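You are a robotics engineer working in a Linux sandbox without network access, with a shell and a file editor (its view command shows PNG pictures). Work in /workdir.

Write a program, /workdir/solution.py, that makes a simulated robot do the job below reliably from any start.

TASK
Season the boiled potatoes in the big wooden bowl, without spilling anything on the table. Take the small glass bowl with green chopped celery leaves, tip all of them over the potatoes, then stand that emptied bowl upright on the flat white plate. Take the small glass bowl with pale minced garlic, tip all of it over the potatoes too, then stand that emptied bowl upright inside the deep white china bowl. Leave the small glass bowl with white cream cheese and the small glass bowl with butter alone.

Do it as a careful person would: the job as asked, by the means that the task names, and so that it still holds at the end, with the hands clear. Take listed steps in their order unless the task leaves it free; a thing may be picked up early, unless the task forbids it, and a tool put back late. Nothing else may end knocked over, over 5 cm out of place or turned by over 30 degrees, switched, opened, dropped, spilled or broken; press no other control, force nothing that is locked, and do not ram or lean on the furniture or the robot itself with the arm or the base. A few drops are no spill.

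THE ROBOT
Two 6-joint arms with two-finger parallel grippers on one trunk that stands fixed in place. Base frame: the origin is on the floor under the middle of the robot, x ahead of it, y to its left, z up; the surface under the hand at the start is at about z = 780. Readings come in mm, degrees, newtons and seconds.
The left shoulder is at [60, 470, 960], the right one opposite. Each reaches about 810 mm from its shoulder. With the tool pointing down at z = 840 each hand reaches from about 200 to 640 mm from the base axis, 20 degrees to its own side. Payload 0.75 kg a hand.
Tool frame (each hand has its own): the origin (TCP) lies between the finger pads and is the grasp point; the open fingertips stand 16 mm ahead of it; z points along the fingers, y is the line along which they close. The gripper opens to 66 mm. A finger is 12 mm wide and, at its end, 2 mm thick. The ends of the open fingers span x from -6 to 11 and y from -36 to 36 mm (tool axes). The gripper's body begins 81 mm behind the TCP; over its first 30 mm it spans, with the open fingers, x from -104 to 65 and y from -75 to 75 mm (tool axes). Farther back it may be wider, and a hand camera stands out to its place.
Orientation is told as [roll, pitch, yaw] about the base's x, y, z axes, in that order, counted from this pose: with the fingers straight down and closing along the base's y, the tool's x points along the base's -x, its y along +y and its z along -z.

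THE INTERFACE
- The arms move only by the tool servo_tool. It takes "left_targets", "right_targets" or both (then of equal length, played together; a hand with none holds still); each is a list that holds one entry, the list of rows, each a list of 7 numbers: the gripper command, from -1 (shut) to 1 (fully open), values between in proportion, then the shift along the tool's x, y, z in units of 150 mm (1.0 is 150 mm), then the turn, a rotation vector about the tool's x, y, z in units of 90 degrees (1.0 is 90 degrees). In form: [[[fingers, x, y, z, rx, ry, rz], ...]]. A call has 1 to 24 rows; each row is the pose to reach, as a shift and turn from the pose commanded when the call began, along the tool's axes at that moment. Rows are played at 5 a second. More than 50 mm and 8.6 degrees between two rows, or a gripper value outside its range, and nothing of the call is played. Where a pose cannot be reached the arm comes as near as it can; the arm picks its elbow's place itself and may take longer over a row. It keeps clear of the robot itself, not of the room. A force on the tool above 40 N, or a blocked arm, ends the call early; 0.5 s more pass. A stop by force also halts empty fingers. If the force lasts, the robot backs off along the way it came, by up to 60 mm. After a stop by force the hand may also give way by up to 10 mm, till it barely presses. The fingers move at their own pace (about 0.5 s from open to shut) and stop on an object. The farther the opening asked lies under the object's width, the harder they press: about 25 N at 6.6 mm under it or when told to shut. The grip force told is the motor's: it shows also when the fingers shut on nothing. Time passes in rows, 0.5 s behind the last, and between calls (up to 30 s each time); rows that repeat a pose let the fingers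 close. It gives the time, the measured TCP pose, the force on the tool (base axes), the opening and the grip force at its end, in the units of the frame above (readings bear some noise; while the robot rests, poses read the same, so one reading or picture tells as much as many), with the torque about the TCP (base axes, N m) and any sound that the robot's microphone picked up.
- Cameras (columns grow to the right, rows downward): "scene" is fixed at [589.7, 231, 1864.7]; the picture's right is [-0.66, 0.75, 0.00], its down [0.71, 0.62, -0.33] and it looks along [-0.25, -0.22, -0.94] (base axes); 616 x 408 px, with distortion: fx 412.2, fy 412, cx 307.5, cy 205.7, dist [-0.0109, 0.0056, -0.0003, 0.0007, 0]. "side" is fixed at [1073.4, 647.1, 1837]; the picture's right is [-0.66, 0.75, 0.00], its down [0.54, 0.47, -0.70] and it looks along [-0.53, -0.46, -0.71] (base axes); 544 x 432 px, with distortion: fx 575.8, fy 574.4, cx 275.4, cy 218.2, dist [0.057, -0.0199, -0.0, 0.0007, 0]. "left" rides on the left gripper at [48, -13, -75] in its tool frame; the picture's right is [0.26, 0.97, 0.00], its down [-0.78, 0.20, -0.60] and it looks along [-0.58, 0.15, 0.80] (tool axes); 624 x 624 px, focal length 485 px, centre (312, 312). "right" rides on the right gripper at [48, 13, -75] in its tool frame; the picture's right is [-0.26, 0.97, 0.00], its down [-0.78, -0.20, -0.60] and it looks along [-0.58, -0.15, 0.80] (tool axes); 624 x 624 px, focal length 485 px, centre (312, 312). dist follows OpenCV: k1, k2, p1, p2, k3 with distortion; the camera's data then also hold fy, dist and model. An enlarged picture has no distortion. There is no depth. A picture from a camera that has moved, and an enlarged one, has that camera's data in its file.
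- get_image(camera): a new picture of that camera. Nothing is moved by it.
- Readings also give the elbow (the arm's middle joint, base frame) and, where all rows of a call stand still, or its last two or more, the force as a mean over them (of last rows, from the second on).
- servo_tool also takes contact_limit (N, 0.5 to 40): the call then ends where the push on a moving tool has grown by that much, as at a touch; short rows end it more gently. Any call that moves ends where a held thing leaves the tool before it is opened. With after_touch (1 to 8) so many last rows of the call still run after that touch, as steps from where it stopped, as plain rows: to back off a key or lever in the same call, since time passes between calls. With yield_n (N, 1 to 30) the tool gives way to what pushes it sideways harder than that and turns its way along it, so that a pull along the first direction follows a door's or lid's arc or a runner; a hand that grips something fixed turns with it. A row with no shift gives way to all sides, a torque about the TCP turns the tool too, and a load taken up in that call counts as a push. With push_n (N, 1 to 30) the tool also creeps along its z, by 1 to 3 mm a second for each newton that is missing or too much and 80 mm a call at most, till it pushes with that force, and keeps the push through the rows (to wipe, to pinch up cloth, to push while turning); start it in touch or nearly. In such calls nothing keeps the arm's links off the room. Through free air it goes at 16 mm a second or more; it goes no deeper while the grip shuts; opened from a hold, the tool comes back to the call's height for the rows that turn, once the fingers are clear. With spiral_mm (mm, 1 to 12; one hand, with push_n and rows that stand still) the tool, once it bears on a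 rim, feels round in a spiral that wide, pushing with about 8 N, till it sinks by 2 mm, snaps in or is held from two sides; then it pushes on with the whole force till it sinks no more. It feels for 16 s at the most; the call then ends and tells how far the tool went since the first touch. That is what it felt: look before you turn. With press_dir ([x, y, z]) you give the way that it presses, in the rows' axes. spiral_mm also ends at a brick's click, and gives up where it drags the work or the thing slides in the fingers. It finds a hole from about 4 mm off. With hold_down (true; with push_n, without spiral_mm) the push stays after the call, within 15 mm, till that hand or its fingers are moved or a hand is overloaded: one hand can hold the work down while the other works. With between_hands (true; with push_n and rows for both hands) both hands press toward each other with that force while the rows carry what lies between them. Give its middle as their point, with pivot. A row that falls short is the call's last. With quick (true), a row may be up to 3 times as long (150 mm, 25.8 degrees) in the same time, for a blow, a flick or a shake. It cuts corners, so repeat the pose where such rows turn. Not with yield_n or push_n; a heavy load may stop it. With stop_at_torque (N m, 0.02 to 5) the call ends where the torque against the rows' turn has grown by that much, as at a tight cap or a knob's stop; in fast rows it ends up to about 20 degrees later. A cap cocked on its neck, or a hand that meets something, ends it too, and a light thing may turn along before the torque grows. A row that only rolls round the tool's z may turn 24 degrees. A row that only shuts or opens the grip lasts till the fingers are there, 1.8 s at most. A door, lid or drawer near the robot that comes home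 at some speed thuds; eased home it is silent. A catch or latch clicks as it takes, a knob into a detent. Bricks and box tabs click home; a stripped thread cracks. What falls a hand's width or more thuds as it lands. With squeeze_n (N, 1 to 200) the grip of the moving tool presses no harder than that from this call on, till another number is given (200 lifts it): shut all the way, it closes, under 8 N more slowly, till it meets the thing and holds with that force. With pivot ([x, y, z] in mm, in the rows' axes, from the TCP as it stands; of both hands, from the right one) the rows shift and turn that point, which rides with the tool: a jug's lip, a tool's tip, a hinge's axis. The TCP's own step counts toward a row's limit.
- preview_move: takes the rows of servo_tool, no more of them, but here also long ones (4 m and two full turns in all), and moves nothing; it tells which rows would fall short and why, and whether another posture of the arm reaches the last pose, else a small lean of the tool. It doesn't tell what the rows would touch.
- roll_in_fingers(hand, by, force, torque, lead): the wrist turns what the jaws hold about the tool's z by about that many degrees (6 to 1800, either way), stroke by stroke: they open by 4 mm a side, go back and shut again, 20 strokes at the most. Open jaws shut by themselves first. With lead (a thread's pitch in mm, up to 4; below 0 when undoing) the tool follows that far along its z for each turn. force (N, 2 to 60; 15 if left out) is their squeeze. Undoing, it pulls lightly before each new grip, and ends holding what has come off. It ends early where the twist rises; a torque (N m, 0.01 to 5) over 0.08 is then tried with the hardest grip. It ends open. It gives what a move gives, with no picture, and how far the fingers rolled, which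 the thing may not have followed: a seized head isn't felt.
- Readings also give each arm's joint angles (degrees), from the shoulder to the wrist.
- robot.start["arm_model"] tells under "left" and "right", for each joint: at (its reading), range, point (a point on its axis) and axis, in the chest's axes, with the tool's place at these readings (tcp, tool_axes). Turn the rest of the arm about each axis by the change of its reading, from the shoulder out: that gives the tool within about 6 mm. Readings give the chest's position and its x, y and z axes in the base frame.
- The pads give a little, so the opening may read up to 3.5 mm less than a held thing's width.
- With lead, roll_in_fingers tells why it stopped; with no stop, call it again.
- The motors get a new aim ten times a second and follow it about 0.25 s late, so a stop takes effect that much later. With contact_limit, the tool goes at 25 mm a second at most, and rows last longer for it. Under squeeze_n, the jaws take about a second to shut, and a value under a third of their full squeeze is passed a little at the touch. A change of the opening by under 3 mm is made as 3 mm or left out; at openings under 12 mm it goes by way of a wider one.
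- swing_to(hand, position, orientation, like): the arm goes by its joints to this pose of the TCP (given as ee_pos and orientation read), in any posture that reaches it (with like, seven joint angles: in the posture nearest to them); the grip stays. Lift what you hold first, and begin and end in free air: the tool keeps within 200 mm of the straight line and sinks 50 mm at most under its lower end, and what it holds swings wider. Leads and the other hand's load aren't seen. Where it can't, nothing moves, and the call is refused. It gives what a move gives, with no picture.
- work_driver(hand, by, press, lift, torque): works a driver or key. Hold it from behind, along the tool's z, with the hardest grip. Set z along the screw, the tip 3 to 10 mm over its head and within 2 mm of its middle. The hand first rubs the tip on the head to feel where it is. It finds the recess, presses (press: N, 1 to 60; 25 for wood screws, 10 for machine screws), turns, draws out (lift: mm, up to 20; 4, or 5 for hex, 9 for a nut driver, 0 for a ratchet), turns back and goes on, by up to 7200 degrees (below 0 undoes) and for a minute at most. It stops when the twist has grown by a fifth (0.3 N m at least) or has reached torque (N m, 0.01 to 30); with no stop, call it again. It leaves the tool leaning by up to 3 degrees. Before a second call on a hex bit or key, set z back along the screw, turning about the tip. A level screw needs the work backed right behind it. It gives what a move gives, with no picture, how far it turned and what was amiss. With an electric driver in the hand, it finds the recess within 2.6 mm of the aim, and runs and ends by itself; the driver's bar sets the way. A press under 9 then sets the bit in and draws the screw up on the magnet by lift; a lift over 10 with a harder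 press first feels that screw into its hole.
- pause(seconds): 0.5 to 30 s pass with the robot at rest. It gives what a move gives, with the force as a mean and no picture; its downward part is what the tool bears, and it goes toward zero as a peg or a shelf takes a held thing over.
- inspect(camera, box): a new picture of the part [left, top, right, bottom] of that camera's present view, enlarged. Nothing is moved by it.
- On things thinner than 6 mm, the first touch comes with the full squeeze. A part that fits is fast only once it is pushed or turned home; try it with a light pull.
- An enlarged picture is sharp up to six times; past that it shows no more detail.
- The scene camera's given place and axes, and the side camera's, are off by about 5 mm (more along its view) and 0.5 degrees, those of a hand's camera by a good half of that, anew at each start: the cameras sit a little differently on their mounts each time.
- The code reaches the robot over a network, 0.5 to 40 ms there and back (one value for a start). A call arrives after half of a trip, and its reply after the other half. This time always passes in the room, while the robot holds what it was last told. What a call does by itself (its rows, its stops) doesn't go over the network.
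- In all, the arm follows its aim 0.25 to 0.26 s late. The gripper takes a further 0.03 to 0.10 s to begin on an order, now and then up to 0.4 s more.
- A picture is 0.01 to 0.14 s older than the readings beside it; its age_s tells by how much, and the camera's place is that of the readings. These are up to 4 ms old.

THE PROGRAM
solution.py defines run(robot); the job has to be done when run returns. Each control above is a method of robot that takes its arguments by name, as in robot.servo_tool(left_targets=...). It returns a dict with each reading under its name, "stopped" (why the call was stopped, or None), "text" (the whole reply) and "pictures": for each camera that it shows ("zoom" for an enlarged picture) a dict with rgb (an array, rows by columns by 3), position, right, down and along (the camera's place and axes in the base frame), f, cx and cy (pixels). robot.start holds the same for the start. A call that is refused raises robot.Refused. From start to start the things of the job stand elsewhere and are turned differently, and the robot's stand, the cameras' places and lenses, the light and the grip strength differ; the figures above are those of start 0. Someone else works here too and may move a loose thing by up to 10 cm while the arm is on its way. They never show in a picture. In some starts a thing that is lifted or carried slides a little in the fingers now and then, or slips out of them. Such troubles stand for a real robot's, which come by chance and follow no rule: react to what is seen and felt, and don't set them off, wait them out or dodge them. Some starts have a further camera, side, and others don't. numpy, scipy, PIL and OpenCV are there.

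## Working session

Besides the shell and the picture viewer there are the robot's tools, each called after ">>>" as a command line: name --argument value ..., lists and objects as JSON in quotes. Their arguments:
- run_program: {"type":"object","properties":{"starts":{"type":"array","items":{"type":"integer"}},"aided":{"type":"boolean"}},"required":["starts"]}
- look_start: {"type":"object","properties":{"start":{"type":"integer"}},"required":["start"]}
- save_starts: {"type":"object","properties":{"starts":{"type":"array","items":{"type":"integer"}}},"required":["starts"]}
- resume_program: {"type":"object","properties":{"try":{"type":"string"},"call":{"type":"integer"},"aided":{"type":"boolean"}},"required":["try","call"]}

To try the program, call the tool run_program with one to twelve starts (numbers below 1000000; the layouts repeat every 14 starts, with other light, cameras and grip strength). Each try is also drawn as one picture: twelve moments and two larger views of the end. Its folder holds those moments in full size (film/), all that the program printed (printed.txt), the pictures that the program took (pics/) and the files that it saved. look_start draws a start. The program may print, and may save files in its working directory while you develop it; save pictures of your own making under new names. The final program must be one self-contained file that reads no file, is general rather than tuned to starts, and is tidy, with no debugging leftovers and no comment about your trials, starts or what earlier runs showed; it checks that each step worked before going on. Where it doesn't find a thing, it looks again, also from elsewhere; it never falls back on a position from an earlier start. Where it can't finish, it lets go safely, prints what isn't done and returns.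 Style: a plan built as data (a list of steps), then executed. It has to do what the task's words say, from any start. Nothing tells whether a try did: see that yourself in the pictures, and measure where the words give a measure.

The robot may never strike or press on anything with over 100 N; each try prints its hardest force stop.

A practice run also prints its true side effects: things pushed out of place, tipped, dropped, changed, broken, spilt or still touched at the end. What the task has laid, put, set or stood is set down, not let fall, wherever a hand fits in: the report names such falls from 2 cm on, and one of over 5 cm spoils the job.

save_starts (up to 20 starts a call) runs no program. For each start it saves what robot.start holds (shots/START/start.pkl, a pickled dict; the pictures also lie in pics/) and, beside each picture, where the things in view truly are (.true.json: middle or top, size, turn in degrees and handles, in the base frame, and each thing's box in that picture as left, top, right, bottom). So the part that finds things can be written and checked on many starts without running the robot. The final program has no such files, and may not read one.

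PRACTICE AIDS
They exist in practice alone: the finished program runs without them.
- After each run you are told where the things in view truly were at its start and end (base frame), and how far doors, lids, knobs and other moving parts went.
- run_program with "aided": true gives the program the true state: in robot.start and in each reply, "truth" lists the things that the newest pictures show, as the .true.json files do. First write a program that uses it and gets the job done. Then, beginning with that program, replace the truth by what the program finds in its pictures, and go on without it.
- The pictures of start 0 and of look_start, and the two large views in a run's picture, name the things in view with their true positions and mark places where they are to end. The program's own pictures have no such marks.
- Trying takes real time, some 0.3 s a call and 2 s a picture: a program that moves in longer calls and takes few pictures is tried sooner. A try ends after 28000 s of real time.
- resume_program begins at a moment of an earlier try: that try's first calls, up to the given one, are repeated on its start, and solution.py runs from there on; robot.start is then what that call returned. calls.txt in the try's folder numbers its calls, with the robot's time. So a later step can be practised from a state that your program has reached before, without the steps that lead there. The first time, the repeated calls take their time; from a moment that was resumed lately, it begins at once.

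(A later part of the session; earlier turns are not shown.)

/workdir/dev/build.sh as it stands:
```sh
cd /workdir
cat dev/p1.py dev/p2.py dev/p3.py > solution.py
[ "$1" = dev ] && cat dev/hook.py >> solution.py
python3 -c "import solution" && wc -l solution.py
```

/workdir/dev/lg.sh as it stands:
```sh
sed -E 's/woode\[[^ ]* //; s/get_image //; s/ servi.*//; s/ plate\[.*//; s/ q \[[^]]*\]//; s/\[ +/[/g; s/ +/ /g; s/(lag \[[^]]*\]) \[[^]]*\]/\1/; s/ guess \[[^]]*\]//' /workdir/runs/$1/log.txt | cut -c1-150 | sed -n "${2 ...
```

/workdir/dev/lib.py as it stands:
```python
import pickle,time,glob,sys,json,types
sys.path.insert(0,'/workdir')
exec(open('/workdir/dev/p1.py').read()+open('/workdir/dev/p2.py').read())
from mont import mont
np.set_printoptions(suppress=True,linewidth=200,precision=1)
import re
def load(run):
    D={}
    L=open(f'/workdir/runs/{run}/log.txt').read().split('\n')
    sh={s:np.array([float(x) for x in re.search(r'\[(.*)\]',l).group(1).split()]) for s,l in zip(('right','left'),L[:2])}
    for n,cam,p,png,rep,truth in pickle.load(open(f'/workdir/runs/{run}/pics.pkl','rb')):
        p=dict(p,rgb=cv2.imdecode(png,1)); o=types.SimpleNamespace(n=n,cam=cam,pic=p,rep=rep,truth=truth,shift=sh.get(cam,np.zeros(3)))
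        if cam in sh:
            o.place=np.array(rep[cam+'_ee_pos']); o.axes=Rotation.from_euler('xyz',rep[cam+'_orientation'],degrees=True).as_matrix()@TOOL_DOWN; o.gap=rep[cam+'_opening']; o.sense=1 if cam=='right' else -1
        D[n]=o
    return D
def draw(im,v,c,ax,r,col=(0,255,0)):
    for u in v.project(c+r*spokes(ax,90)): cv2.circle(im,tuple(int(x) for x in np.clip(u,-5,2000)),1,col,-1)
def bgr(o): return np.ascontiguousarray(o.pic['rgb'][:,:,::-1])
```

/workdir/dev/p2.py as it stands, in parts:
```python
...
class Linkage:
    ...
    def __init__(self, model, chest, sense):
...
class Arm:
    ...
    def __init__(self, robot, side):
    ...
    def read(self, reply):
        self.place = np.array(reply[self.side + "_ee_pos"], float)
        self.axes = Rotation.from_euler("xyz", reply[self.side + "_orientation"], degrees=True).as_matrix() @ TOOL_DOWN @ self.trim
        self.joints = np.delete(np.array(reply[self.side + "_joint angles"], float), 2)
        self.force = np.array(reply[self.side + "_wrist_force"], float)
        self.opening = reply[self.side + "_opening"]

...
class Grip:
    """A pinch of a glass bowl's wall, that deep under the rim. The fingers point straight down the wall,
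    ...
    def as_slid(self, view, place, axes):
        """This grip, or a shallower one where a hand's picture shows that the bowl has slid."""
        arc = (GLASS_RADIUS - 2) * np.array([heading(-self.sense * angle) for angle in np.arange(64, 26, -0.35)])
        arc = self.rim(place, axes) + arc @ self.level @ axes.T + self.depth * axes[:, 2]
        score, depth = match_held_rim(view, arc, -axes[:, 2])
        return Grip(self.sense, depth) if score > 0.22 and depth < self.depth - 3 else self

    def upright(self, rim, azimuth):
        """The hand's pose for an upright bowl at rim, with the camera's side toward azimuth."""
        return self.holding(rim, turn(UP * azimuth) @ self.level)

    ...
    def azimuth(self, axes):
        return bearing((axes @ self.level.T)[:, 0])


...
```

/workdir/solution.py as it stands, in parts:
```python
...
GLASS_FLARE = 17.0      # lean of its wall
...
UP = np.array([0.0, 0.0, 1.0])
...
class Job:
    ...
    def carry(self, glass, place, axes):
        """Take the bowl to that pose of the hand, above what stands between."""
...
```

>>> run_program --starts '[140,113,106,100,138,119]' --aided true

```text
start 140: the program ran to its end; ended at 174 s after 105 calls; force stops 0; side effects: none; picture: runs/111_start140/film.png
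truly, at the start (base frame, mm): small glass bowl middle [550.0, -230.0, 801.0], turned -90.0 degrees; wooden bowl middle [530.0, 0.0, 822.0], turned -90.0 degrees; side plate middle [388.0, -296.0, 790.0], turned 93.0 degrees; small glass bowl middle [541.0, 316.0, 801.0], turned -7.0 degrees; serving dish middle [371.0, 265.0, 814.0], turned 61.0 degrees; serving spoon middle [434.0, -4.0, 845.0], turned -134.0 degrees; potato piece middle [487.0, -59.0, 800.0], turned -90.0 degrees; potato piece middle [481.0, -2.0, 815.0], turned -97.0 degrees; potato piece middle [457.0, 11.0, 798.0], turned -89.0 degrees; potato piece middle [473.0, -19.0, 798.0], turned -93.0 degrees; potato piece middle [509.0, -40.0, 814.0], turned -89.0 degrees; potato piece middle [504.0, -75.0, 801.0], turned -92.0 degrees; potato piece middle [520.0, 45.0, 814.0], turned -86.0 degrees; potato piece middle [494.0, -38.0, 794.0], turned -98.0 degrees; potato piece middle [531.0, -61.0, 814.0], turned -83.0 degrees; potato piece middle [498.0, -21.0, 794.0], turned -89.0 degrees
truly, at the end (base frame, mm): small glass bowl middle [382.0, -286.0, 807.0], turned -67.0 degrees; wooden bowl middle [530.0, 0.0, 822.0], turned -90.0 degrees; side plate middle [388.0, -296.0, 790.0], turned 93.0 degrees; small glass bowl middle [376.0, 257.0, 809.0], turned -35.0 degrees; serving dish middle [372.0, 264.0, 814.0], turned 61.0 degrees; teaspoon middle [620.0, 700.0, 787.0], turned -78.0 degrees; dish cloth middle [601.0, -701.0, 769.0], its own corners [[434.0, -573.0, 769.0], [471.0, -857.0, 769.0], [759.0, -825.0, 769.0], [721.0, -540.0, 770.0]], 100% lying open
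truly, parts that move: kitchen scale tare button slides from 0 (shut) to 2 (open) mm: -0 at the start, -0 to -0 on the way, -0 at the end
Both bowls are emptied over the potatoes and stand in their places.

start 113: the program ran to its end; ended at 175 s after 105 calls; force stops 0; side effects: none; picture: runs/111_start113/film.png
truly, at the start (base frame, mm): small glass bowl middle [500.0, -230.0, 801.0], turned -90.0 degrees; wooden bowl middle [480.0, 0.0, 822.0], turned -90.0 degrees; side plate middle [345.0, -240.0, 790.0], turned -90.0 degrees; small glass bowl middle [490.0, 230.0, 801.0], turned -90.0 degrees; serving dish middle [330.0, 312.0, 814.0], turned -25.0 degrees; serving spoon middle [384.0, -4.0, 845.0], turned -134.0 degrees; potato piece middle [407.0, 11.0, 798.0], turned -89.0 degrees; potato piece middle [431.0, -3.0, 815.0], turned -97.0 degrees; potato piece middle [437.0, -60.0, 800.0], turned -90.0 degrees; potato piece middle [422.0, -20.0, 798.0], turned -93.0 degrees; potato piece middle [459.0, -40.0, 814.0], turned -89.0 degrees; potato piece middle [421.0, 25.0, 795.0], turned -89.0 degrees; potato piece middle [454.0, -75.0, 801.0], turned -92.0 degrees; potato piece middle [470.0, 45.0, 814.0], turned -86.0 degrees; potato piece middle [444.0, -38.0, 794.0], turned -98.0 degrees; potato piece middle [481.0, -61.0, 814.0], turned -83.0 degrees
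truly, at the end (base frame, mm): small glass bowl middle [348.0, -235.0, 807.0], turned -54.0 degrees; wooden bowl middle [480.0, 0.0, 822.0], turned -90.0 degrees; side plate middle [345.0, -240.0, 790.0], turned -90.0 degrees; small glass bowl middle [315.0, 327.0, 809.0], turned -15.0 degrees; serving dish middle [312.0, 318.0, 814.0], turned -25.0 degrees; teaspoon middle [570.0, 700.0, 787.0], turned -78.0 degrees; dish cloth middle [551.0, -701.0, 769.0], its own corners [[384.0, -573.0, 769.0], [421.0, -858.0, 769.0], [709.0, -825.0, 769.0], [671.0, -540.0, 770.0]], 100% lying open; kitchen scale tare button middle [679.0, 635.0, 799.0], slid to -0.0 (shut 0.0, open 2.0)
truly, parts that move: kitchen scale tare button slides from 0 (shut) to 2 (open) mm: -0 at the start, -0 to -0 on the way, -0 at the end; salt spout flap turns from 0 (shut) to 55 (open) degrees: -0 at the start, -0 to -0 on the way, -0 at the end
Both bowls are emptied over the potatoes and stand in their places.

start 106: the program ran to its end; ended at 172 s after 107 calls; force stops 0; side effects: none; picture: runs/111_start106/film.png
truly, at the start (base frame, mm): small glass bowl middle [600.0, -180.0, 801.0], turned -90.0 degrees; wooden bowl middle [580.0, 50.0, 822.0], turned -90.0 degrees; side plate middle [445.0, -190.0, 790.0], turned -90.0 degrees; small glass bowl middle [593.0, 293.0, 801.0], turned -13.0 degrees; serving dish middle [410.0, 364.0, 814.0], turned 73.0 degrees; serving spoon middle [484.0, 46.0, 845.0], turned -134.0 degrees; potato piece middle [507.0, 61.0, 798.0], turned -89.0 degrees; potato piece middle [521.0, 75.0, 795.0], turned -89.0 degrees; potato piece middle [537.0, -9.0, 800.0], turned -90.0 degrees; potato piece middle [531.0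, 48.0, 815.0], turned -97.0 degrees; potato piece middle [523.0, 31.0, 798.0], turned -93.0 degrees; potato piece middle [554.0, -25.0, 801.0], turned -92.0 degrees; potato piece middle [570.0, 95.0, 814.0], turned -86.0 degrees; potato piece middle [559.0, 10.0, 814.0], turned -89.0 degrees; potato piece middle [544.0, 12.0, 794.0], turned -98.0 degrees; potato piece middle [552.0, 74.0, 797.0], turned -91.0 degrees
truly, at the end (base frame, mm): small glass bowl middle [444.0, -184.0, 807.0], turned -81.0 degrees; wooden bowl middle [580.0, 50.0, 822.0], turned -90.0 degrees; side plate middle [445.0, -190.0, 790.0], turned -90.0 degrees; small glass bowl middle [401.0, 357.0, 809.0], turned -31.0 degrees; serving dish middle [401.0, 365.0, 814.0], turned 73.0 degrees; dish cloth middle [651.0, -651.0, 769.0], its own corners [[484.0, -523.0, 769.0], [521.0, -807.0, 769.0], [809.0, -775.0, 769.0], [771.0, -490.0, 770.0]], 100% lying open
Both bowls are emptied over the potatoes and stand in their places.

start 100: the program ran to its end; ended at 175 s after 104 calls; force stops 0; side effects: none; picture: runs/111_start100/film.png
truly, at the start (base frame, mm): small glass bowl middle [550.0, -230.0, 801.0], turned -90.0 degrees; wooden bowl middle [530.0, 0.0, 822.0], turned -90.0 degrees; side plate middle [372.0, -261.0, 790.0], turned -89.0 degrees; small glass bowl middle [543.0, 277.0, 801.0], turned -84.0 degrees; serving dish middle [358.0, 255.0, 814.0], turned 161.0 degrees; serving spoon middle [434.0, -4.0, 845.0], turned -134.0 degrees; potato piece middle [481.0, -2.0, 815.0], turned -97.0 degrees; potato piece middle [457.0, 11.0, 798.0], turned -89.0 degrees; potato piece middle [487.0, -59.0, 800.0], turned -90.0 degrees; potato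 piece middle [473.0, -19.0, 798.0], turned -93.0 degrees; potato piece middle [509.0, -40.0, 814.0], turned -89.0 degrees; potato piece middle [504.0, -75.0, 801.0], turned -92.0 degrees; potato piece middle [471.0, 25.0, 795.0], turned -89.0 degrees; potato piece middle [494.0, -38.0, 794.0], turned -98.0 degrees; potato piece middle [482.0, 5.0, 796.0], turned -92.0 degrees; potato piece middle [520.0, 45.0, 814.0], turned -86.0 degrees
truly, at the end (base frame, mm): small glass bowl middle [386.0, -267.0, 807.0], turned -66.0 degrees; wooden bowl middle [530.0, 0.0, 822.0], turned -90.0 degrees; side plate middle [372.0, -261.0, 790.0], turned -90.0 degrees; small glass bowl middle [363.0, 256.0, 809.0], turned -116.0 degrees; serving dish middle [355.0, 260.0, 814.0], turned 163.0 degrees; teaspoon middle [620.0, 700.0, 787.0], turned -78.0 degrees; dish cloth middle [601.0, -701.0, 769.0], its own corners [[434.0, -573.0, 769.0], [471.0, -857.0, 769.0], [759.0, -825.0, 769.0], [721.0, -540.0, 770.0]], 100% lying open
truly, parts that move: kitchen scale tare button slides from 0 (shut) to 2 (open) mm: -0 at the start, -0 to -0 on the way, -0 at the end
Both bowls are emptied over the potatoes and stand in their places.

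start 138: the program ran to its end; ended at 175 s after 109 calls; force stops 0; side effects: none; picture: runs/111_start138/film.png
truly, at the start (base frame, mm): small glass bowl middle [550.0, -230.0, 801.0], turned -90.0 degrees; wooden bowl middle [530.0, 0.0, 822.0], turned -90.0 degrees; side plate middle [395.0, -240.0, 790.0], turned -90.0 degrees; small glass bowl middle [540.0, 230.0, 801.0], turned -90.0 degrees; serving dish middle [402.0, 280.0, 814.0], turned -88.0 degrees; serving spoon middle [434.0, -4.0, 845.0], turned -134.0 degrees; potato piece middle [487.0, -59.0, 800.0], turned -90.0 degrees; potato piece middle [457.0, 11.0, 798.0], turned -89.0 degrees; potato piece middle [481.0, -2.0, 815.0], turned -97.0 degrees; potato piece middle [473.0, -19.0, 798.0], turned -93.0 degrees; potato piece middle [504.0, -75.0, 801.0], turned -92.0 degrees; potato piece middle [509.0, -40.0, 814.0], turned -89.0 degrees; potato piece middle [494.0, -38.0, 794.0], turned -98.0 degrees; potato piece middle [471.0, 25.0, 795.0], turned -89.0 degrees; potato piece middle [531.0, -61.0, 814.0], turned -83.0 degrees; potato piece middle [498.0, -21.0, 794.0], turned -89.0 degrees
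truly, at the end (base frame, mm): small glass bowl middle [395.0, -250.0, 807.0], turned -62.0 degrees; wooden bowl middle [530.0, 0.0, 822.0], turned -90.0 degrees; side plate middle [395.0, -240.0, 790.0], turned -90.0 degrees; small glass bowl middle [396.0, 287.0, 809.0], turned -69.0 degrees; serving dish middle [395.0, 284.0, 814.0], turned -91.0 degrees; dish cloth middle [601.0, -701.0, 769.0], its own corners [[434.0, -573.0, 769.0], [471.0, -857.0, 769.0], [759.0, -825.0, 769.0], [721.0, -540.0, 770.0]], 100% lying open
truly, parts that move: salt spout flap turns from 0 (shut) to 55 (open) degrees: -0 at the start, -0 to -0 on the way, -0 at the end
Both bowls are emptied over the potatoes and stand in their places.

start 119: the program ran to its end; ended at 173 s after 107 calls; force stops 0; side effects: none; picture: runs/111_start119/film.png
truly, at the start (base frame, mm): small glass bowl middle [600.0, -230.0, 801.0], turned -90.0 degrees; wooden bowl middle [580.0, 0.0, 822.0], turned -90.0 degrees; side plate middle [445.0, -240.0, 790.0], turned -90.0 degrees; small glass bowl middle [588.0, 363.0, 801.0], turned -141.0 degrees; serving dish middle [407.0, 279.0, 814.0], turned -162.0 degrees; serving spoon middle [484.0, -4.0, 845.0], turned -134.0 degrees; potato piece middle [507.0, 11.0, 798.0], turned -89.0 degrees; potato piece middle [521.0, 25.0, 795.0], turned -89.0 degrees; potato piece middle [522.0, -20.0, 798.0], turned -93.0 degrees; potato piece middle [531.0, -3.0, 815.0], turned -97.0 degrees; potato piece middle [537.0, -60.0, 800.0], turned -90.0 degrees; potato piece middle [570.0, 45.0, 814.0], turned -86.0 degrees; potato piece middle [559.0, -40.0, 814.0], turned -89.0 degrees; potato piece middle [554.0, -75.0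, 801.0], turned -92.0 degrees; potato piece middle [544.0, -38.0, 794.0], turned -98.0 degrees; potato piece middle [552.0, 24.0, 797.0], turned -91.0 degrees
truly, at the end (base frame, mm): small glass bowl middle [434.0, -255.0, 807.0], turned -78.0 degrees; wooden bowl middle [580.0, 0.0, 822.0], turned -90.0 degrees; side plate middle [445.0, -240.0, 790.0], turned -90.0 degrees; small glass bowl middle [425.0, 279.0, 811.0], turned -173.0 degrees; serving dish middle [412.0, 280.0, 814.0], turned -167.0 degrees; dish cloth middle [651.0, -701.0, 769.0], its own corners [[484.0, -573.0, 769.0], [521.0, -858.0, 769.0], [809.0, -825.0, 769.0], [771.0, -540.0, 770.0]], 100% lying open
Both bowls are emptied over the potatoes and stand in their places.
```

```bash
cd /workdir; for s in 140 113 106 100 138 119; do echo "--- $s"; grep -E "^==|match_held|grip |!!" runs/111_start$s/log.txt | tr -s ' ' | sed 's/match_held_rim/H/; s/grip/g/' | tr '\n' ';' | sed 's/==/\n==/g' | cut -c1-260; echo; done; sh dev/lg.sh 111_start119 | grep -n "stand the garlic"
```

```text
--- 140

== take take the celery bowl;
== tip tip the celery over the potatoes; H 0.49 11.25; g 10.1 -> 10.1;
== stand stand the celery bowl on the plate; H 0.64 11.50; g 10.1 -> 10.1; H 0.63 11.75; g 10.1 -> 10.1; H 0.65 11.75; g 10.1 -> 10.1; H 0.65 11.50; g 10.1 -> 10.1;
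== take take the garlic bowl;
== tip tip the garlic over the potatoes; H 0.45 10.75; g 9.3 -> 9.3;
== stand stand the garlic bowl in the china bowl; H 0.62 5.75; g 9.3 -> 5.8; H 0.57 -1.50; g 5.8 -> -1.5; H 0.55 -1.50; g -1.5 -> -1.5; H 0.57 -0.25; g -1.5 -> -1.5;
== check see that the celery bowl is still on the plate;
== check see that the garlic bowl is still in the china bowl;
== clear_hands ;

--- 113

== take take the celery bowl;
== tip tip the celery over the potatoes; H 0.51 12.25; g 9.3 -> 9.3;
== stand stand the celery bowl on the plate; H 0.54 9.25; g 9.3 -> 9.3; H 0.58 9.00; g 9.3 -> 9.3; H 0.60 8.50; g 9.3 -> 9.3; H 0.53 7.00; g 9.3 -> 9.3;
== take take the garlic bowl;
== tip tip the garlic over the potatoes; H 0.46 10.50; g 9.1 -> 9.1;
== stand stand the garlic bowl in the china bowl; H 0.51 8.00; g 9.1 -> 9.1; H 0.57 6.75; g 9.1 -> 9.1; H 0.56 7.50; g 9.1 -> 9.1; H 0.53 7.25; g 9.1 -> 9.1;
== check see that the celery bowl is still on the plate;
== check see that the garlic bowl is still in the china bowl;
== clear_hands ;

--- 106

== take take the celery bowl;
== tip tip the celery over the potatoes; H 0.46 11.25; g 8.4 -> 8.4;
== stand stand the celery bowl on the plate; H 0.54 7.50; g 8.4 -> 8.4; H 0.53 7.50; g 8.4 -> 8.4; H 0.52 8.75; g 8.4 -> 8.4; H 0.52 6.50; g 8.4 -> 8.4;
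== take take the garlic bowl;
== tip tip the garlic over the potatoes; H 0.42 10.00; g 8.6 -> 8.6;
== stand stand the garlic bowl in the china bowl; H 0.60 6.25; g 8.6 -> 8.6; H 0.65 6.00; g 8.6 -> 8.6; H 0.64 5.00; g 8.6 -> 5.0; H 0.63 4.75; g 5.0 -> 5.0;
== check see that the celery bowl is still on the plate;
== check see that the garlic bowl is still in the china bowl;
== clear_hands ;

--- 100

== take take the celery bowl;
== tip tip the celery over the potatoes; H 0.49 6.25; g 9.7 -> 6.2;
== stand stand the celery bowl on the plate; H 0.60 7.00; g 6.2 -> 6.2; H 0.62 8.25; g 6.2 -> 6.2; H 0.61 8.00; g 6.2 -> 6.2; H 0.59 8.00; g 6.2 -> 6.2;
== take take the garlic bowl;
== tip tip the garlic over the potatoes; H 0.41 9.25; g 9.2 -> 9.2;
== stand stand the garlic bowl in the china bowl; H 0.59 11.75; g 9.2 -> 9.2; H 0.69 10.75; g 9.2 -> 9.2; H 0.67 10.25; g 9.2 -> 9.2; H 0.66 9.75; g 9.2 -> 9.2;
== check see that the celery bowl is still on the plate;
== check see that the garlic bowl is still in the china bowl;
== clear_hands ;

--- 138

== take take the celery bowl;
== tip tip the celery over the potatoes; H 0.45 4.50; g 9.3 -> 4.5;
== stand stand the celery bowl on the plate; H 0.51 12.50; g 4.5 -> 4.5; H 0.53 12.00; g 4.5 -> 4.5; H 0.54 12.50; g 4.5 -> 4.5; H 0.52 11.75; g 4.5 -> 4.5;
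== take take the garlic bowl;
== tip tip the garlic over the potatoes; H 0.38 5.50; g 8.5 -> 5.5;
== stand stand the garlic bowl in the china bowl; H 0.59 14.25; g 5.5 -> 5.5; H 0.68 13.75; g 5.5 -> 5.5; H 0.67 13.75; g 5.5 -> 5.5; H 0.67 14.00; g 5.5 -> 5.5;
== check see that the celery bowl is still on the plate;
== check see that the garlic bowl is still in the china bowl;
== clear_hands ;

--- 119

== take take the celery bowl;
== tip tip the celery over the potatoes; H 0.53 9.75; g 8.8 -> 8.8;
== stand stand the celery bowl on the plate; H 0.54 8.00; g 8.8 -> 8.8; H 0.55 7.25; g 8.8 -> 8.8; H 0.55 7.50; g 8.8 -> 8.8; H 0.52 7.00; g 8.8 -> 8.8;
== take take the garlic bowl;
== tip tip the garlic over the potatoes; H 0.36 2.00; g 9.4 -> 2.0;
== stand stand the garlic bowl in the china bowl; H 0.58 0.50; g 2.0 -> 2.0; H 0.68 -1.25; g 2.0 -> -1.2; H 0.65 -0.25; g -1.2 -> -1.2; H 0.59 -0.75; g -1.2 -> -1.2;
== check see that the celery bowl is still on the plate;
== check see that the garlic bowl is still in the china bowl;
== clear_hands ;

131:== stand stand the garlic bowl in the china bowl
```

```bash
cd /workdir; sh dev/lg.sh 111_start138 20 130 | grep -vE "match_(vessel|fingers|filling|ring)|landing" | cut -c1-140 | sed -n 1,75p; cat dev/show.py | head -30
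```

```text
 fit_glass 0.70 [550.5 -224.4 822.6] ax[1. -6.]
 #9 r n6 [505.2 -265.8 869.9] lag [1.7 1.8 6.5] F [3.8 1. 6.3] gap 34.0 res 5.9 t 20
 #10 r n2 [507.4 -264.2 848.9] lag [-0.1 1.2 4.9] F [-3.5 -0.4 4.2] gap 34.0 res 4.2 t 21
 #11 PIC right glass[550,-230,801]/0
 match_glass 0.38 [552.3 -236.7 817. ]
 fit_glass 0.41 [553.3 -238. 818.7] ax[-0.2 -0.8]
 #12 r n2 [510.1 -262.8 834.8] lag [-3.7 1.5 1.9] F [-12.7 -4.2 3.2] gap 34.0 res 2.3 t 22
 #13 r n2 [516.6 -260.8 823.9] lag [-4.4 1.3 2.3] F [-14.5 -6.4 3.8] gap 34.0 res 2.7 t 23
 #14 PIC right glass[550,-230,801]/0
 match_glass 0.26 [553. -235.9 818.7]
 fit_glass 0.30 [553.7 -236.5 819.6] ax[0.8 -0.9]
 #15 r n4 [518.2 -260.9 823.7] lag [-2.8 1.2 2.1] F [-12.4 -5.2 3.5] gap 6.0 res 2.5 t 25
 #16 r n1 [518.7 -259.4 818.6] lag [-3.3 -0. 2.1] F [-13.2 -6.3 4.4] gap 6.0 res 2.9 t 26
 #17 r n7 [520.2 -258.3 818.8] lag [-1.8 1.1 2.3] F [-8.9 -4.9 4.2] gap 3.6 res 2.9 t 28
 #18 r n1 [521.1 -257.6 816.4] lag [-1.2 0.6 5.8] F [-12.6 -5.7 7.1] gap 4.0 res 5.9 t 29
 #19 r n1 [522.1 -255.8 809.8] lag [-0.7 1.2 6.6] F [-13.3 -5.7 6.5] gap 4.0 res 6.0 t 29
 #20 r n7 [523.3 -255. 810.3] lag [0.5 2. 7.1] F [-5.6 -3.3 8.1] gap 3.2 res 6.9 t 31
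== tip tip the celery over the potatoes
 #21 r n16 [480.8 -83.3 956.2] lag [2.7 -0.6 6.5] F [3.7 1.9 5. ] gap 2.4 res 5.3 t 38
 #22 PIC right glass[482,-41,934]/2
 match_held_rim 0.45 4.50
 grip 9.3 -> 4.5
 #23 PIC scene glass[482,-41,934]/2
 #26 r n61 [502.3 -24.9 1021.4] lag [4.3 1.7 -28.8] F [2.6 2. -10.3] gap 2.4 res -18.7 t 52
 #27 r n9 [500.8 -25.2 1035.7] lag [2.8 1.4 -14.5] F [1.5 1.1 -3.7] gap 2.4 res -8.8 t 54
 #29 r n47 [476.7 -81.7 981. ] lag [-1.4 1. 1.3] F [-23.7 -16.9 -7.8] gap 2.4 res -2.6 t 65
== stand stand the celery bowl on the plate
 choose_azimuth -31.68
 #30 r n13 [378.2 -280.9 929.8] lag [0.6 1. 6. ] F [1.9 0.2 6.3] gap 2.4 res 5.6 t 68
 #31 PIC right glass[404,-245,923]/33
 match_held_rim 0.51 12.50
 grip 4.5 -> 4.5
 #32 PIC right glass[404,-245,922]/33
 #33 r n4 [373.2 -283.1 891.8] lag [-3.8 1.7 1.5] F [-12.2 -3.5 -1.1] gap 2.4 res 0.3 t 70
 #34 PIC right glass[391,-250,876]/5
 match_held_rim 0.53 12.00
 grip 4.5 -> 4.5
 #35 r n3 [382.2 -281.4 865.4] lag [0.7 4. 5.6] F [1.8 2.5 6.8] gap 2.4 res 5.6 t 71
 #36 PIC right glass[400,-247,851]/5
 match_held_rim 0.54 12.50
 grip 4.5 -> 4.5
 #37 r n2 [378.1 -283.6 843.8] lag [1.2 4.1 6.2] F [2.9 1.2 5.5] gap 2.4 res 5.4 t 72
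 #38 PIC right glass[395,-249,829]/5
 match_held_rim 0.52 11.75
 grip 4.5 -> 4.5
 #39 r n1 [378.6 -283.5 838.8] lag [1.7 4.2 5.2] F [2.9 1.5 5.7] gap 2.4 res 5.0 t 73
 #40 r n1 [379. -283.2 835.6] lag [2.1 4.5 6. ] F [3.3 1.4 6.4] gap 2.4 res 5.6 t 74
 #41 r n1 [378.1 -283.6 830.7] lag [1.2 4.1 5.1] F [0.7 0.5 5.3] gap 2.4 res 4.7 t 74
 #42 r n1 [378.4 -283.3 827.4] lag [1.5 4.4 5.8] F [2.7 0.9 5.7] gap 2.4 res 5.3 t 75
 #43 r n1 [379.3 -283.2 823.6] lag [2.4 4.5 6. ] F [2.8 1.6 5.9] gap 2.4 res 5.4 t 76
 #44 r n1 [379.3 -283.1 821.6] lag [2.4 4.6 8. ] F [2.5 0.9 10.7] gap 2.4 res 8.4 t 76
 #45 r n1 [381. -283.4 820.2] lag [4.1 4.3 10.6] F [0.3 -1. 14. ] gap 2.4 res 11.1 t 77
 #46 r n1 [380.1 -284.5 819.6] lag [3.2 3.2 4.2] F [-1.6 -0.1 2.6] gap 2.8 res 3.2 t 78
 #47 r n4 [378.7 -284.8 819. ] lag [1.8 2.9 3.6] F [-1. -0.6 1.6] gap 16.0 res 2.5 t 79
 #48 r n8 [362.7 -304.7 879.7] lag [-2.4 2. -7.3] F [6.2 3.3 -8.8] gap 16.0 res -7.3 t 82
 #49 r n4 [405.7 -298.4 936.9] lag [-3.5 0.9 1. ] F [-14.3 -3.4 -2.8] gap 66.0 res -0.7 t 83
 #50 PIC right glass[395,-250,807]/0
 match_glass 0.75 [404.1 -253. 832.2]
 fit_glass 0.92 [403.3 -251. 828.3] ax[-0.9 -0.6]
 shows_leftovers False
== take take the garlic bowl
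 #52 r n34 [389.3 -659.5 1100.9] lag [-0.7 1.3 -5.2] F [-13.8 9.5 -10.4] gap 66.0 res -6.9 t 92
 #53 PIC scene glass[395,-250,807]/0
 #54 PIC scene glass[395,-250,807]/0
 #55 PIC inspect scene glass[395,-250,807]/0
 #56 PIC inspect scene glass[395,-250,807]/0
 #57 PIC inspect scene glass[395,-250,807]/0
 choose_azimuth 18.25
 #59 l n36 [557. 271.4 927.1] lag [-1.5 1.5 2.7] F [-10.2 3.7 2.3] gap 66.0 res 2.3 t 101
 #60 PIC left glass[395,-250,807]/0
 match_glass 0.66 [540.7 227.6 833.3]
 fit_glass 0.89 [539. 224.6 826.1] ax[0.5 4.5]
 #61 l n6 [518.9 282.7 856.7] lag [-2.8 -2.1 -15.8] F [19. -5.7 -4.7] gap 34.0 res -9.9 t 104
 #62 l n1 [521.4 281.5 856.4] lag [-3.5 -1.4 -15.5] F [16.5 -5.3 -3.9] gap 34.0 res -9.4 t 105
 #63 PIC left glass[395,-250,807]/0
exec(open('/workdir/dev/lib.py').read())
ims=[]
for a in sys.argv[1:]:
    if 'start' in a: D=load(a); run=a; continue
    im=bgr(D[int(a)]); im=cv2.resize(im,None,fx=520/im.shape[1],fy=520/im.shape[1],interpolation=cv2.INTER_AREA); cv2.putText(im,run[4:]+' '+a,(5,20),0,0.6,(0,255,255),2); ims.append(im)
cv2.imwrite('/workdir/tmp/a.png',mont(ims,3))
```

```bash
cd /workdir; grep -E "PIC get_image (right|left)" runs/111_start138/log.txt | awk '{print $1}' | tr '\n' ' '; python3 dev/show.py 111_start138 22 36 73 111_start140 22 36 ; sh dev/lg.sh 111_start138 | grep -A3 "tip the garlic"
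```

```text
#8 #11 #14 #22 #31 #32 #34 #36 #38 #50 #60 #63 #66 #72 #81 #82 #84 #86 #88 #101 == tip tip the garlic over the potatoes
 #71 l n16 [476.2 84.8 955.3] lag [-1. 2.1 2.7] F [-13.7 9.9 -1.4] gap 2.4 res 0.8 t 119
 #72 PIC left glass[395,-250,807]/0
 match_held_rim 0.38 5.50
```

```bash
cd /workdir; grep -E "PIC get_image (right|left)" runs/111_start140/log.txt | awk '{print $1}' | tr '\n' ' '; python3 dev/show.py 111_start138 22 36 72 86 111_start140 22 36
```

```text
#8 #11 #14 #22 #31 #32 #34 #36 #38 #50 #58 #61 #64 #70 #79 #80 #82 #84 #86 #97 
```

View /workdir/tmp/a.png

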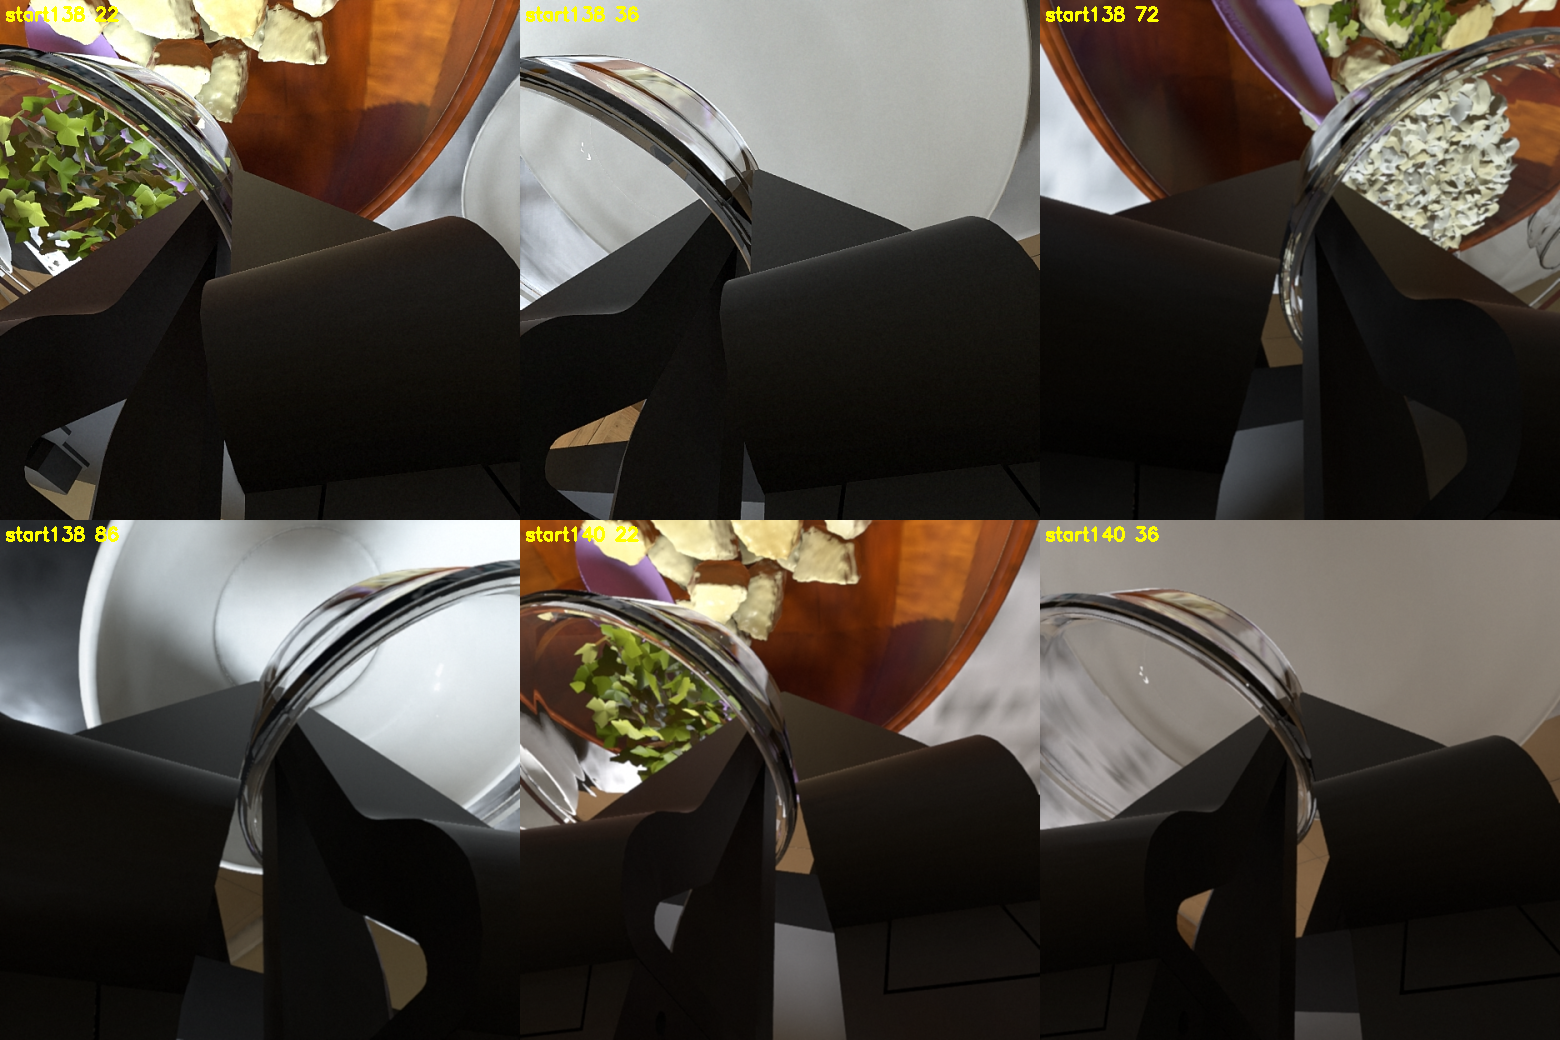

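```bash
cd /workdir; for s in 119 140; do sed -n '/stand the garlic/,/== check/p' runs/111_start$s/log.txt | grep -vE "match_(fingers)" | sed -E 's/woode\[[^ ]* //; s/get_image //; s/ plate\[[^ ]*//; s/ q \[[^]]*\]//; s/\[ +/[/g; s/ +/ /g; s/(lag \[[^]]*\]) \[[^]]*\]/\1/' | cut -c1-170; done
```

```text
== stand stand the garlic bowl in the china bowl
 choose_azimuth 36.23
 #79 l n13 [385.6 310. 929.5] lag [0.8 -0.3 5.8] F [0.4 -1.2 5.8] gap 2.4 res 5.3 t 148
 #80 PIC left glass[434,-255,807]/0 glass[419,282,911]/30 servi[407,279,814]/0
 match_held_rim 0.58 0.50
 grip 2.0 -> 2.0
 #81 PIC left glass[434,-255,807]/0 glass[419,282,910]/30 servi[407,279,814]/0
 match_vessel china bowl guess [409.4 278.2 843.4] 0.74 [413.4 285.2 843.4]
 landing 904.0
 #82 l n5 [389.5 310.2 900.2] lag [-2.4 -0.8 2. ] F [-11.7 3.8 -1.9] gap 2.4 res 0.2 t 149
 #83 PIC left glass[434,-255,807]/0 glass[418,279,875]/7 servi[407,279,814]/0
 match_held_rim 0.68 -1.25
 grip 2.0 -> -1.2
 landing 872.2
 #84 l n3 [395.2 309.7 875.5] lag [0.4 -2.3 5.3] F [0.9 -0.7 5.5] gap 2.4 res 4.9 t 151
 #85 PIC left glass[434,-255,807]/0 glass[424,279,850]/6 servi[407,279,814]/0
 match_held_rim 0.65 -0.25
 grip -1.2 -> -1.2
 landing 854.2
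 #86 l n2 [393. 310.7 855. ] lag [1.1 -2.8 6.1] F [1.6 -1.1 5.5] gap 2.4 res 5.3 t 152
 #87 PIC left glass[434,-255,807]/0 glass[422,280,829]/7 servi[407,279,814]/0
 match_held_rim 0.59 -0.75
 grip -1.2 -> -1.2
 landing 832.2
 #88 l n1 [393.2 310.9 850.1] lag [1.3 -2.6 5.2] F [2. -2.1 5.1] gap 2.4 res 4.7 t 152
 #89 l n1 [393.5 310.7 846.7] lag [1.6 -2.8 5.8] F [1.5 -0.6 5.9] gap 2.4 res 5.3 t 153
 #90 l n1 [393.7 310.6 842.1] lag [1.8 -2.9 5.2] F [2.1 -1.2 5.2] gap 2.4 res 4.8 t 154
 #91 l n1 [393.8 310.4 839.7] lag [1.9 -3.1 6.8] F [0.1 0. 8.2] gap 2.5 res 6.8 t 155
 #92 l n1 [394.6 310.3 837.2] lag [2.7 -3.2 8.3] F [-0.2 0.3 10.6] gap 2.5 res 8.6 t 155
 #93 l n1 [394.2 310.4 833.8] lag [2.3 -3.1 8.9] F [-0.8 0.3 11.3] gap 3.0 res 9.1 t 156
 #94 l n1 [394.4 310.1 829.3] lag [2.5 -3.4 8.4] F [-0.5 0.4 9.4] gap 3.8 res 8.1 t 157
 #95 l n1 [394.3 310.1 829.1] lag [2.4 -3.4 5.4] F [0. -0.5 5.4] gap 3.8 res 5.0 t 158
 #96 l n4 [393.4 310.2 828.3] lag [1.5 -3.3 4.6] F [-2.3 0.2 2.4] gap 15.8 res 3.3 t 160
 #97 l n8 [378.6 325.2 888.9] lag [-4.5 -1.2 -8.1] F [-0.6 -1.4 -9.7] gap 15.8 res -8.1 t 162
 #98 l n3 [420.9 326. 928.6] lag [-3.4 0.1 -7.7] F [-2.3 -0.3 -7.5] gap 66.0 res -7.0 t 163
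 #99 PIC left glass[434,-255,807]/0 glass[425,279,811]/6 servi[412,280,814]/0
 match_glass guess [420.4 278.2 824.7] 0.65 [419.6 283. 831.6]
 fit_glass 0.80 [418.3 281.1 828. ] ax[-4.3 0.4]
 match_vessel china bowl guess [418.3 281.1 846. ] 0.71 [407.3 284.1 846. ]
 shows_leftovers False
== check see that the celery bowl is still on the plate
== stand stand the garlic bowl in the china bowl
 choose_azimuth 26.75
 #78 l n14 [356. 302.1 925.4] lag [1.5 -0.3 5.6] F [1.3 -0.1 5.5] gap 2.5 res 5.1 t 150
 #79 PIC left glass[382,-286,807]/0 glass[379,271,910]/27 servi[371,265,814]/0
 match_held_rim 0.62 5.75
 grip 9.3 -> 5.8
 #80 PIC left glass[382,-286,807]/0 glass[379,271,909]/27 servi[371,265,814]/0
 match_vessel china bowl guess [369.5 267.1 845.6] 0.92 [375.5 262.1 845.6]
 landing 902.6
 #81 l n5 [356.1 290.2 898.3] lag [-2. -0.1 1.3] F [-12.2 4.7 -1.8] gap 2.5 res -0.1 t 152
 #82 PIC left glass[382,-286,807]/0 glass[371,255,872]/7 servi[371,265,814]/0
 match_held_rim 0.57 -1.50
 grip 5.8 -> -1.5
 landing 874.7
 #83 l n2 [362.2 288.3 878.7] lag [1.1 -3.1 5.3] F [1.2 -1.7 6.1] gap 2.5 res 5.2 t 153
 #84 PIC left glass[382,-286,807]/0 glass[379,253,853]/7 servi[371,265,814]/0
 match_held_rim 0.55 -1.50
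 grip -1.5 -> -1.5
 landing 856.7
 #85 l n2 [359.5 290.7 857. ] lag [1.6 -3.7 5.6] F [0.7 -1. 5.8] gap 2.5 res 5.2 t 154
 #86 PIC left glass[382,-286,807]/0 glass[376,256,831]/7 servi[371,265,814]/0
 match_held_rim 0.57 -0.25
 grip -1.5 -> -1.5
 landing 834.7
 #87 l n1 [360.1 290.6 852. ] lag [2.2 -3.8 4.6] F [1.3 -2.8 5.4] gap 2.5 res 4.6 t 155
 #88 l n1 [360. 291.3 848.1] lag [2.1 -3.1 4.7] F [1.8 -2. 6.2] gap 2.5 res 4.9 t 155
 #89 l n1 [360.1 291.3 844.5] lag [2.2 -3.1 5.1] F [2.5 -1. 5.6] gap 2.5 res 4.9 t 156
 #90 l n1 [360.4 291.2 840.4] lag [2.5 -3.2 5. ] F [2.8 -1.1 5.5] gap 2.5 res 4.8 t 157
 #91 l n1 [359.9 291.5 836.7] lag [2. -2.9 5.3] F [1.2 0.2 9.1] gap 2.5 res 6.5 t 158
 #92 l n1 [360.9 291.7 834.1] lag [3. -2.7 6.7] F [0.5 0.7 11.1] gap 2.5 res 8.0 t 158
 #93 l n1 [360.8 291.7 833.9] lag [2.9 -2.7 3.5] F [1.3 -0.9 2.8] gap 2.5 res 2.9 t 159
 #94 l n4 [359.3 291.4 833.8] lag [1.4 -3. 3.4] F [-0.8 0.1 1.6] gap 15.5 res 2.4 t 160
 #95 l n8 [347.7 308.6 895.1] lag [-3.5 -0.3 -8.6] F [-0.6 -0.5 -9.6] gap 15.5 res -8.3 t 163
 #96 l n3 [388.6 302. 934.9] lag [-3.1 -0.1 -6.5] F [-3.8 -0.5 -5.9] gap 66.0 res -5.7 t 164
 #97 PIC left glass[382,-286,807]/0 glass[376,257,809]/0 servi[372,264,814]/0
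 match_glass guess [381.2 255.8 829.3] 0.76 [380.5 259. 833.5]
 fit_glass 0.86 [379.8 256.8 829.8] ax[0.2 -0.4]
 match_vessel china bowl guess [379.8 256.8 847.8] 0.76 [373.8 262.8 847.8]
 shows_leftovers False
== check see that the celery bowl is still on the plate
```

```bash
cd /workdir; cat > dev/res.py <<'E'
import re,glob,numpy as np,sys
rows=[]
for f in sorted(glob.glob('runs/*/log.txt')):
    n=int(f.split('/')[1][:3])
    if n<62: continue
    L=open(f).read().split('\n'); sec=None; seq=[]
    for l in L:
        if l.startswith('=='): sec=l; seq=[]; continue
        m=re.match(r'\s+#\d+ ([rl]) n(\d+) \[\s*([-\d.]+)\s+([-\d.]+)\s+([-\d.]+)\s*\].*gap ([\d.]+).*res ([-\d.]+)',l)
        if m and sec and ('stand' in sec or 'put_back' in sec):
            k,z,gap,res=int(m[2]),float(m[5]),float(m[6]),float(m[7])
            if k==1 and gap<7: seq.append((z,res))
            elif gap>10 and seq:
                rows.append((f,seq[:-1])); seq=[]
            elif gap<7: seq=[(z,res)]
ex=[]
for f,s in rows:
    r=np.array([x[1] for x in s]); z=np.array([x[0] for x in s])
    if len(r)<3: continue
    free=[min(r[0],6)]; d=[]
    for i in range(1,len(r)):
        d.append(r[i]-np.median(free+list(r[:i])))
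    d=np.array(d); 
    for th in (2.0,2.5,3.0):
        i=np.argmax(d>th) if (d>th).any() else len(d)-1
        ex.append((th,z[i+1]-z[-1],f))
for th in (2.0,2.5,3.0):
    e=np.array([x[1] for x in ex if x[0]==th]); print(th,len(e),np.percentile(e,[50,90,99,100]).round(1),[ (x[2][5:20],round(x[1],1)) for x in ex if x[0]==th and x[1]>5])
E
python3 dev/res.py
```

```text
2.0 148 [1.1 4.2 7.8 8.2] [('064_start53/log', np.float64(5.7)), ('064_start62/log', np.float64(6.3)), ('064_start64/log', np.float64(6.7)), ('077_start44/log', np.float64(5.3)), ('080_start105/lo', np.float64(8.2)), ('080_start106/lo', np.float64(7.7)), ('111_start119/lo', np.float64(7.9))]
2.5 148 [0.5 3.3 7.8 8.2] [('064_start53/log', np.float64(5.7)), ('064_start64/log', np.float64(6.7)), ('080_start105/lo', np.float64(8.2)), ('080_start106/lo', np.float64(7.7)), ('111_start119/lo', np.float64(7.9))]
3.0 148 [0.  2.3 7.3 8.2] [('064_start53/log', np.float64(5.7)), ('064_start64/log', np.float64(6.7)), ('080_start105/lo', np.float64(8.2)), ('111_start119/lo', np.float64(7.9))]
```

```bash
cd /workdir; cat >> dev/res.py <<'E'
for f,s in rows:
    if any(k in f for k in ('064_start53','064_start64','080_start105','080_start106','077_start44','064_start62')) and len(s)>5: print(f[5:17],' '.join('%.0f/%.1f'%x for x in s))
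E
python3 dev/res.py | tail -n +4
```

```text
064_start53/ 841/1.9 836/1.8 833/2.5 829/2.6 825/2.3 822/2.9 817/2.5 817/5.5 816/9.6
064_start53/ 850/4.4 845/4.1 843/4.6 838/4.5 834/4.6 831/4.7 827/5.4 825/7.4 820/7.5 820/11.7
064_start53/ 848/4.7 843/4.3 840/5.0 835/4.4 832/4.4 828/5.1 825/5.5 823/8.0 819/8.6 818/12.3
064_start62/ 843/6.3 839/6.2 835/6.0 831/6.1 827/6.0 823/6.0 820/6.6 819/11.0
064_start62/ 846/5.3 842/5.4 838/5.6 834/5.4 831/5.6 826/5.3 823/6.5 820/9.4 819/14.2
064_start62/ 848/5.2 843/5.6 840/5.9 836/6.0 832/5.7 828/6.2 825/8.2 822/8.9 819/11.8
064_start64/ 844/5.8 839/5.5 835/5.0 831/5.0 827/5.1 824/5.4 820/5.7 819/9.3 818/12.9
064_start64/ 846/4.7 842/4.5 837/4.0 833/3.9 830/3.8 825/3.8 822/5.8 820/8.3 819/12.3
064_start64/ 846/4.2 843/4.8 838/4.5 834/4.0 831/5.6 828/7.4 823/6.5 822/9.7
077_start44/ 838/4.9 834/5.3 830/5.3 826/5.1 822/5.1 819/5.8 815/6.9 814/10.8
077_start44/ 850/5.1 845/4.5 841/4.9 837/5.2 833/4.5 829/5.1 826/5.3 823/7.3 820/8.7 818/12.0
080_start105 846/3.6 842/3.5 838/3.1 833/3.2 830/3.6 826/3.2 822/3.1 820/5.4 819/9.2
080_start105 846/4.8 842/4.6 838/4.7 835/5.3 831/5.2 826/5.3 825/8.1 821/8.3 818/9.3 816/13.6
080_start106 844/5.6 839/5.4 836/5.3 831/4.7 830/7.3 829/10.0
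080_start106 848/4.5 844/5.0 840/5.3 835/4.8 832/5.7 828/7.8 824/7.2 821/8.1 821/13.4
```

```bash
cd /workdir; python3 - <<'E'
s=open('dev/p2.py').read()
s=s.replace('''"""This grip, or a shallower one where a hand's picture shows that the bowl has slid."""''','''"""This grip, or one of another depth where a hand's picture shows that the bowl has slid."""''')
s=s.replace("if score > 0.22 and depth < self.depth - 3 else self","if score > 0.22 and abs(depth - self.depth) > 3 else self")
open('dev/p2.py','w').write(s)
E
cat > dev/fault3.py <<'E'

_run5=run
def run(robot):
    V=open('/workdir/tmp/variants').read().split(); open('/workdir/tmp/variants','w').write(' '.join(V[1:])); print('DEPTH',V[0])
    Grip.__init__.__defaults__=(float(V[0]),GLASS_FLARE); _run5(robot)
def _tip(self,step):
    b=self.bowls[step.glass]; b.tippings=1; b.emptied=True
    a=b.arm; self.carry(step.glass,*b.grip.upright(b.origin+150*UP,b.grip.azimuth(a.axes)))
Job.tip=_tip
def shows_leftovers(*a): return False
E
sh dev/build.sh dev; cat dev/fault3.py >> solution.py; echo "-7 -9 -5 -10" > tmp/variants
```

```text
1215 solution.py
```

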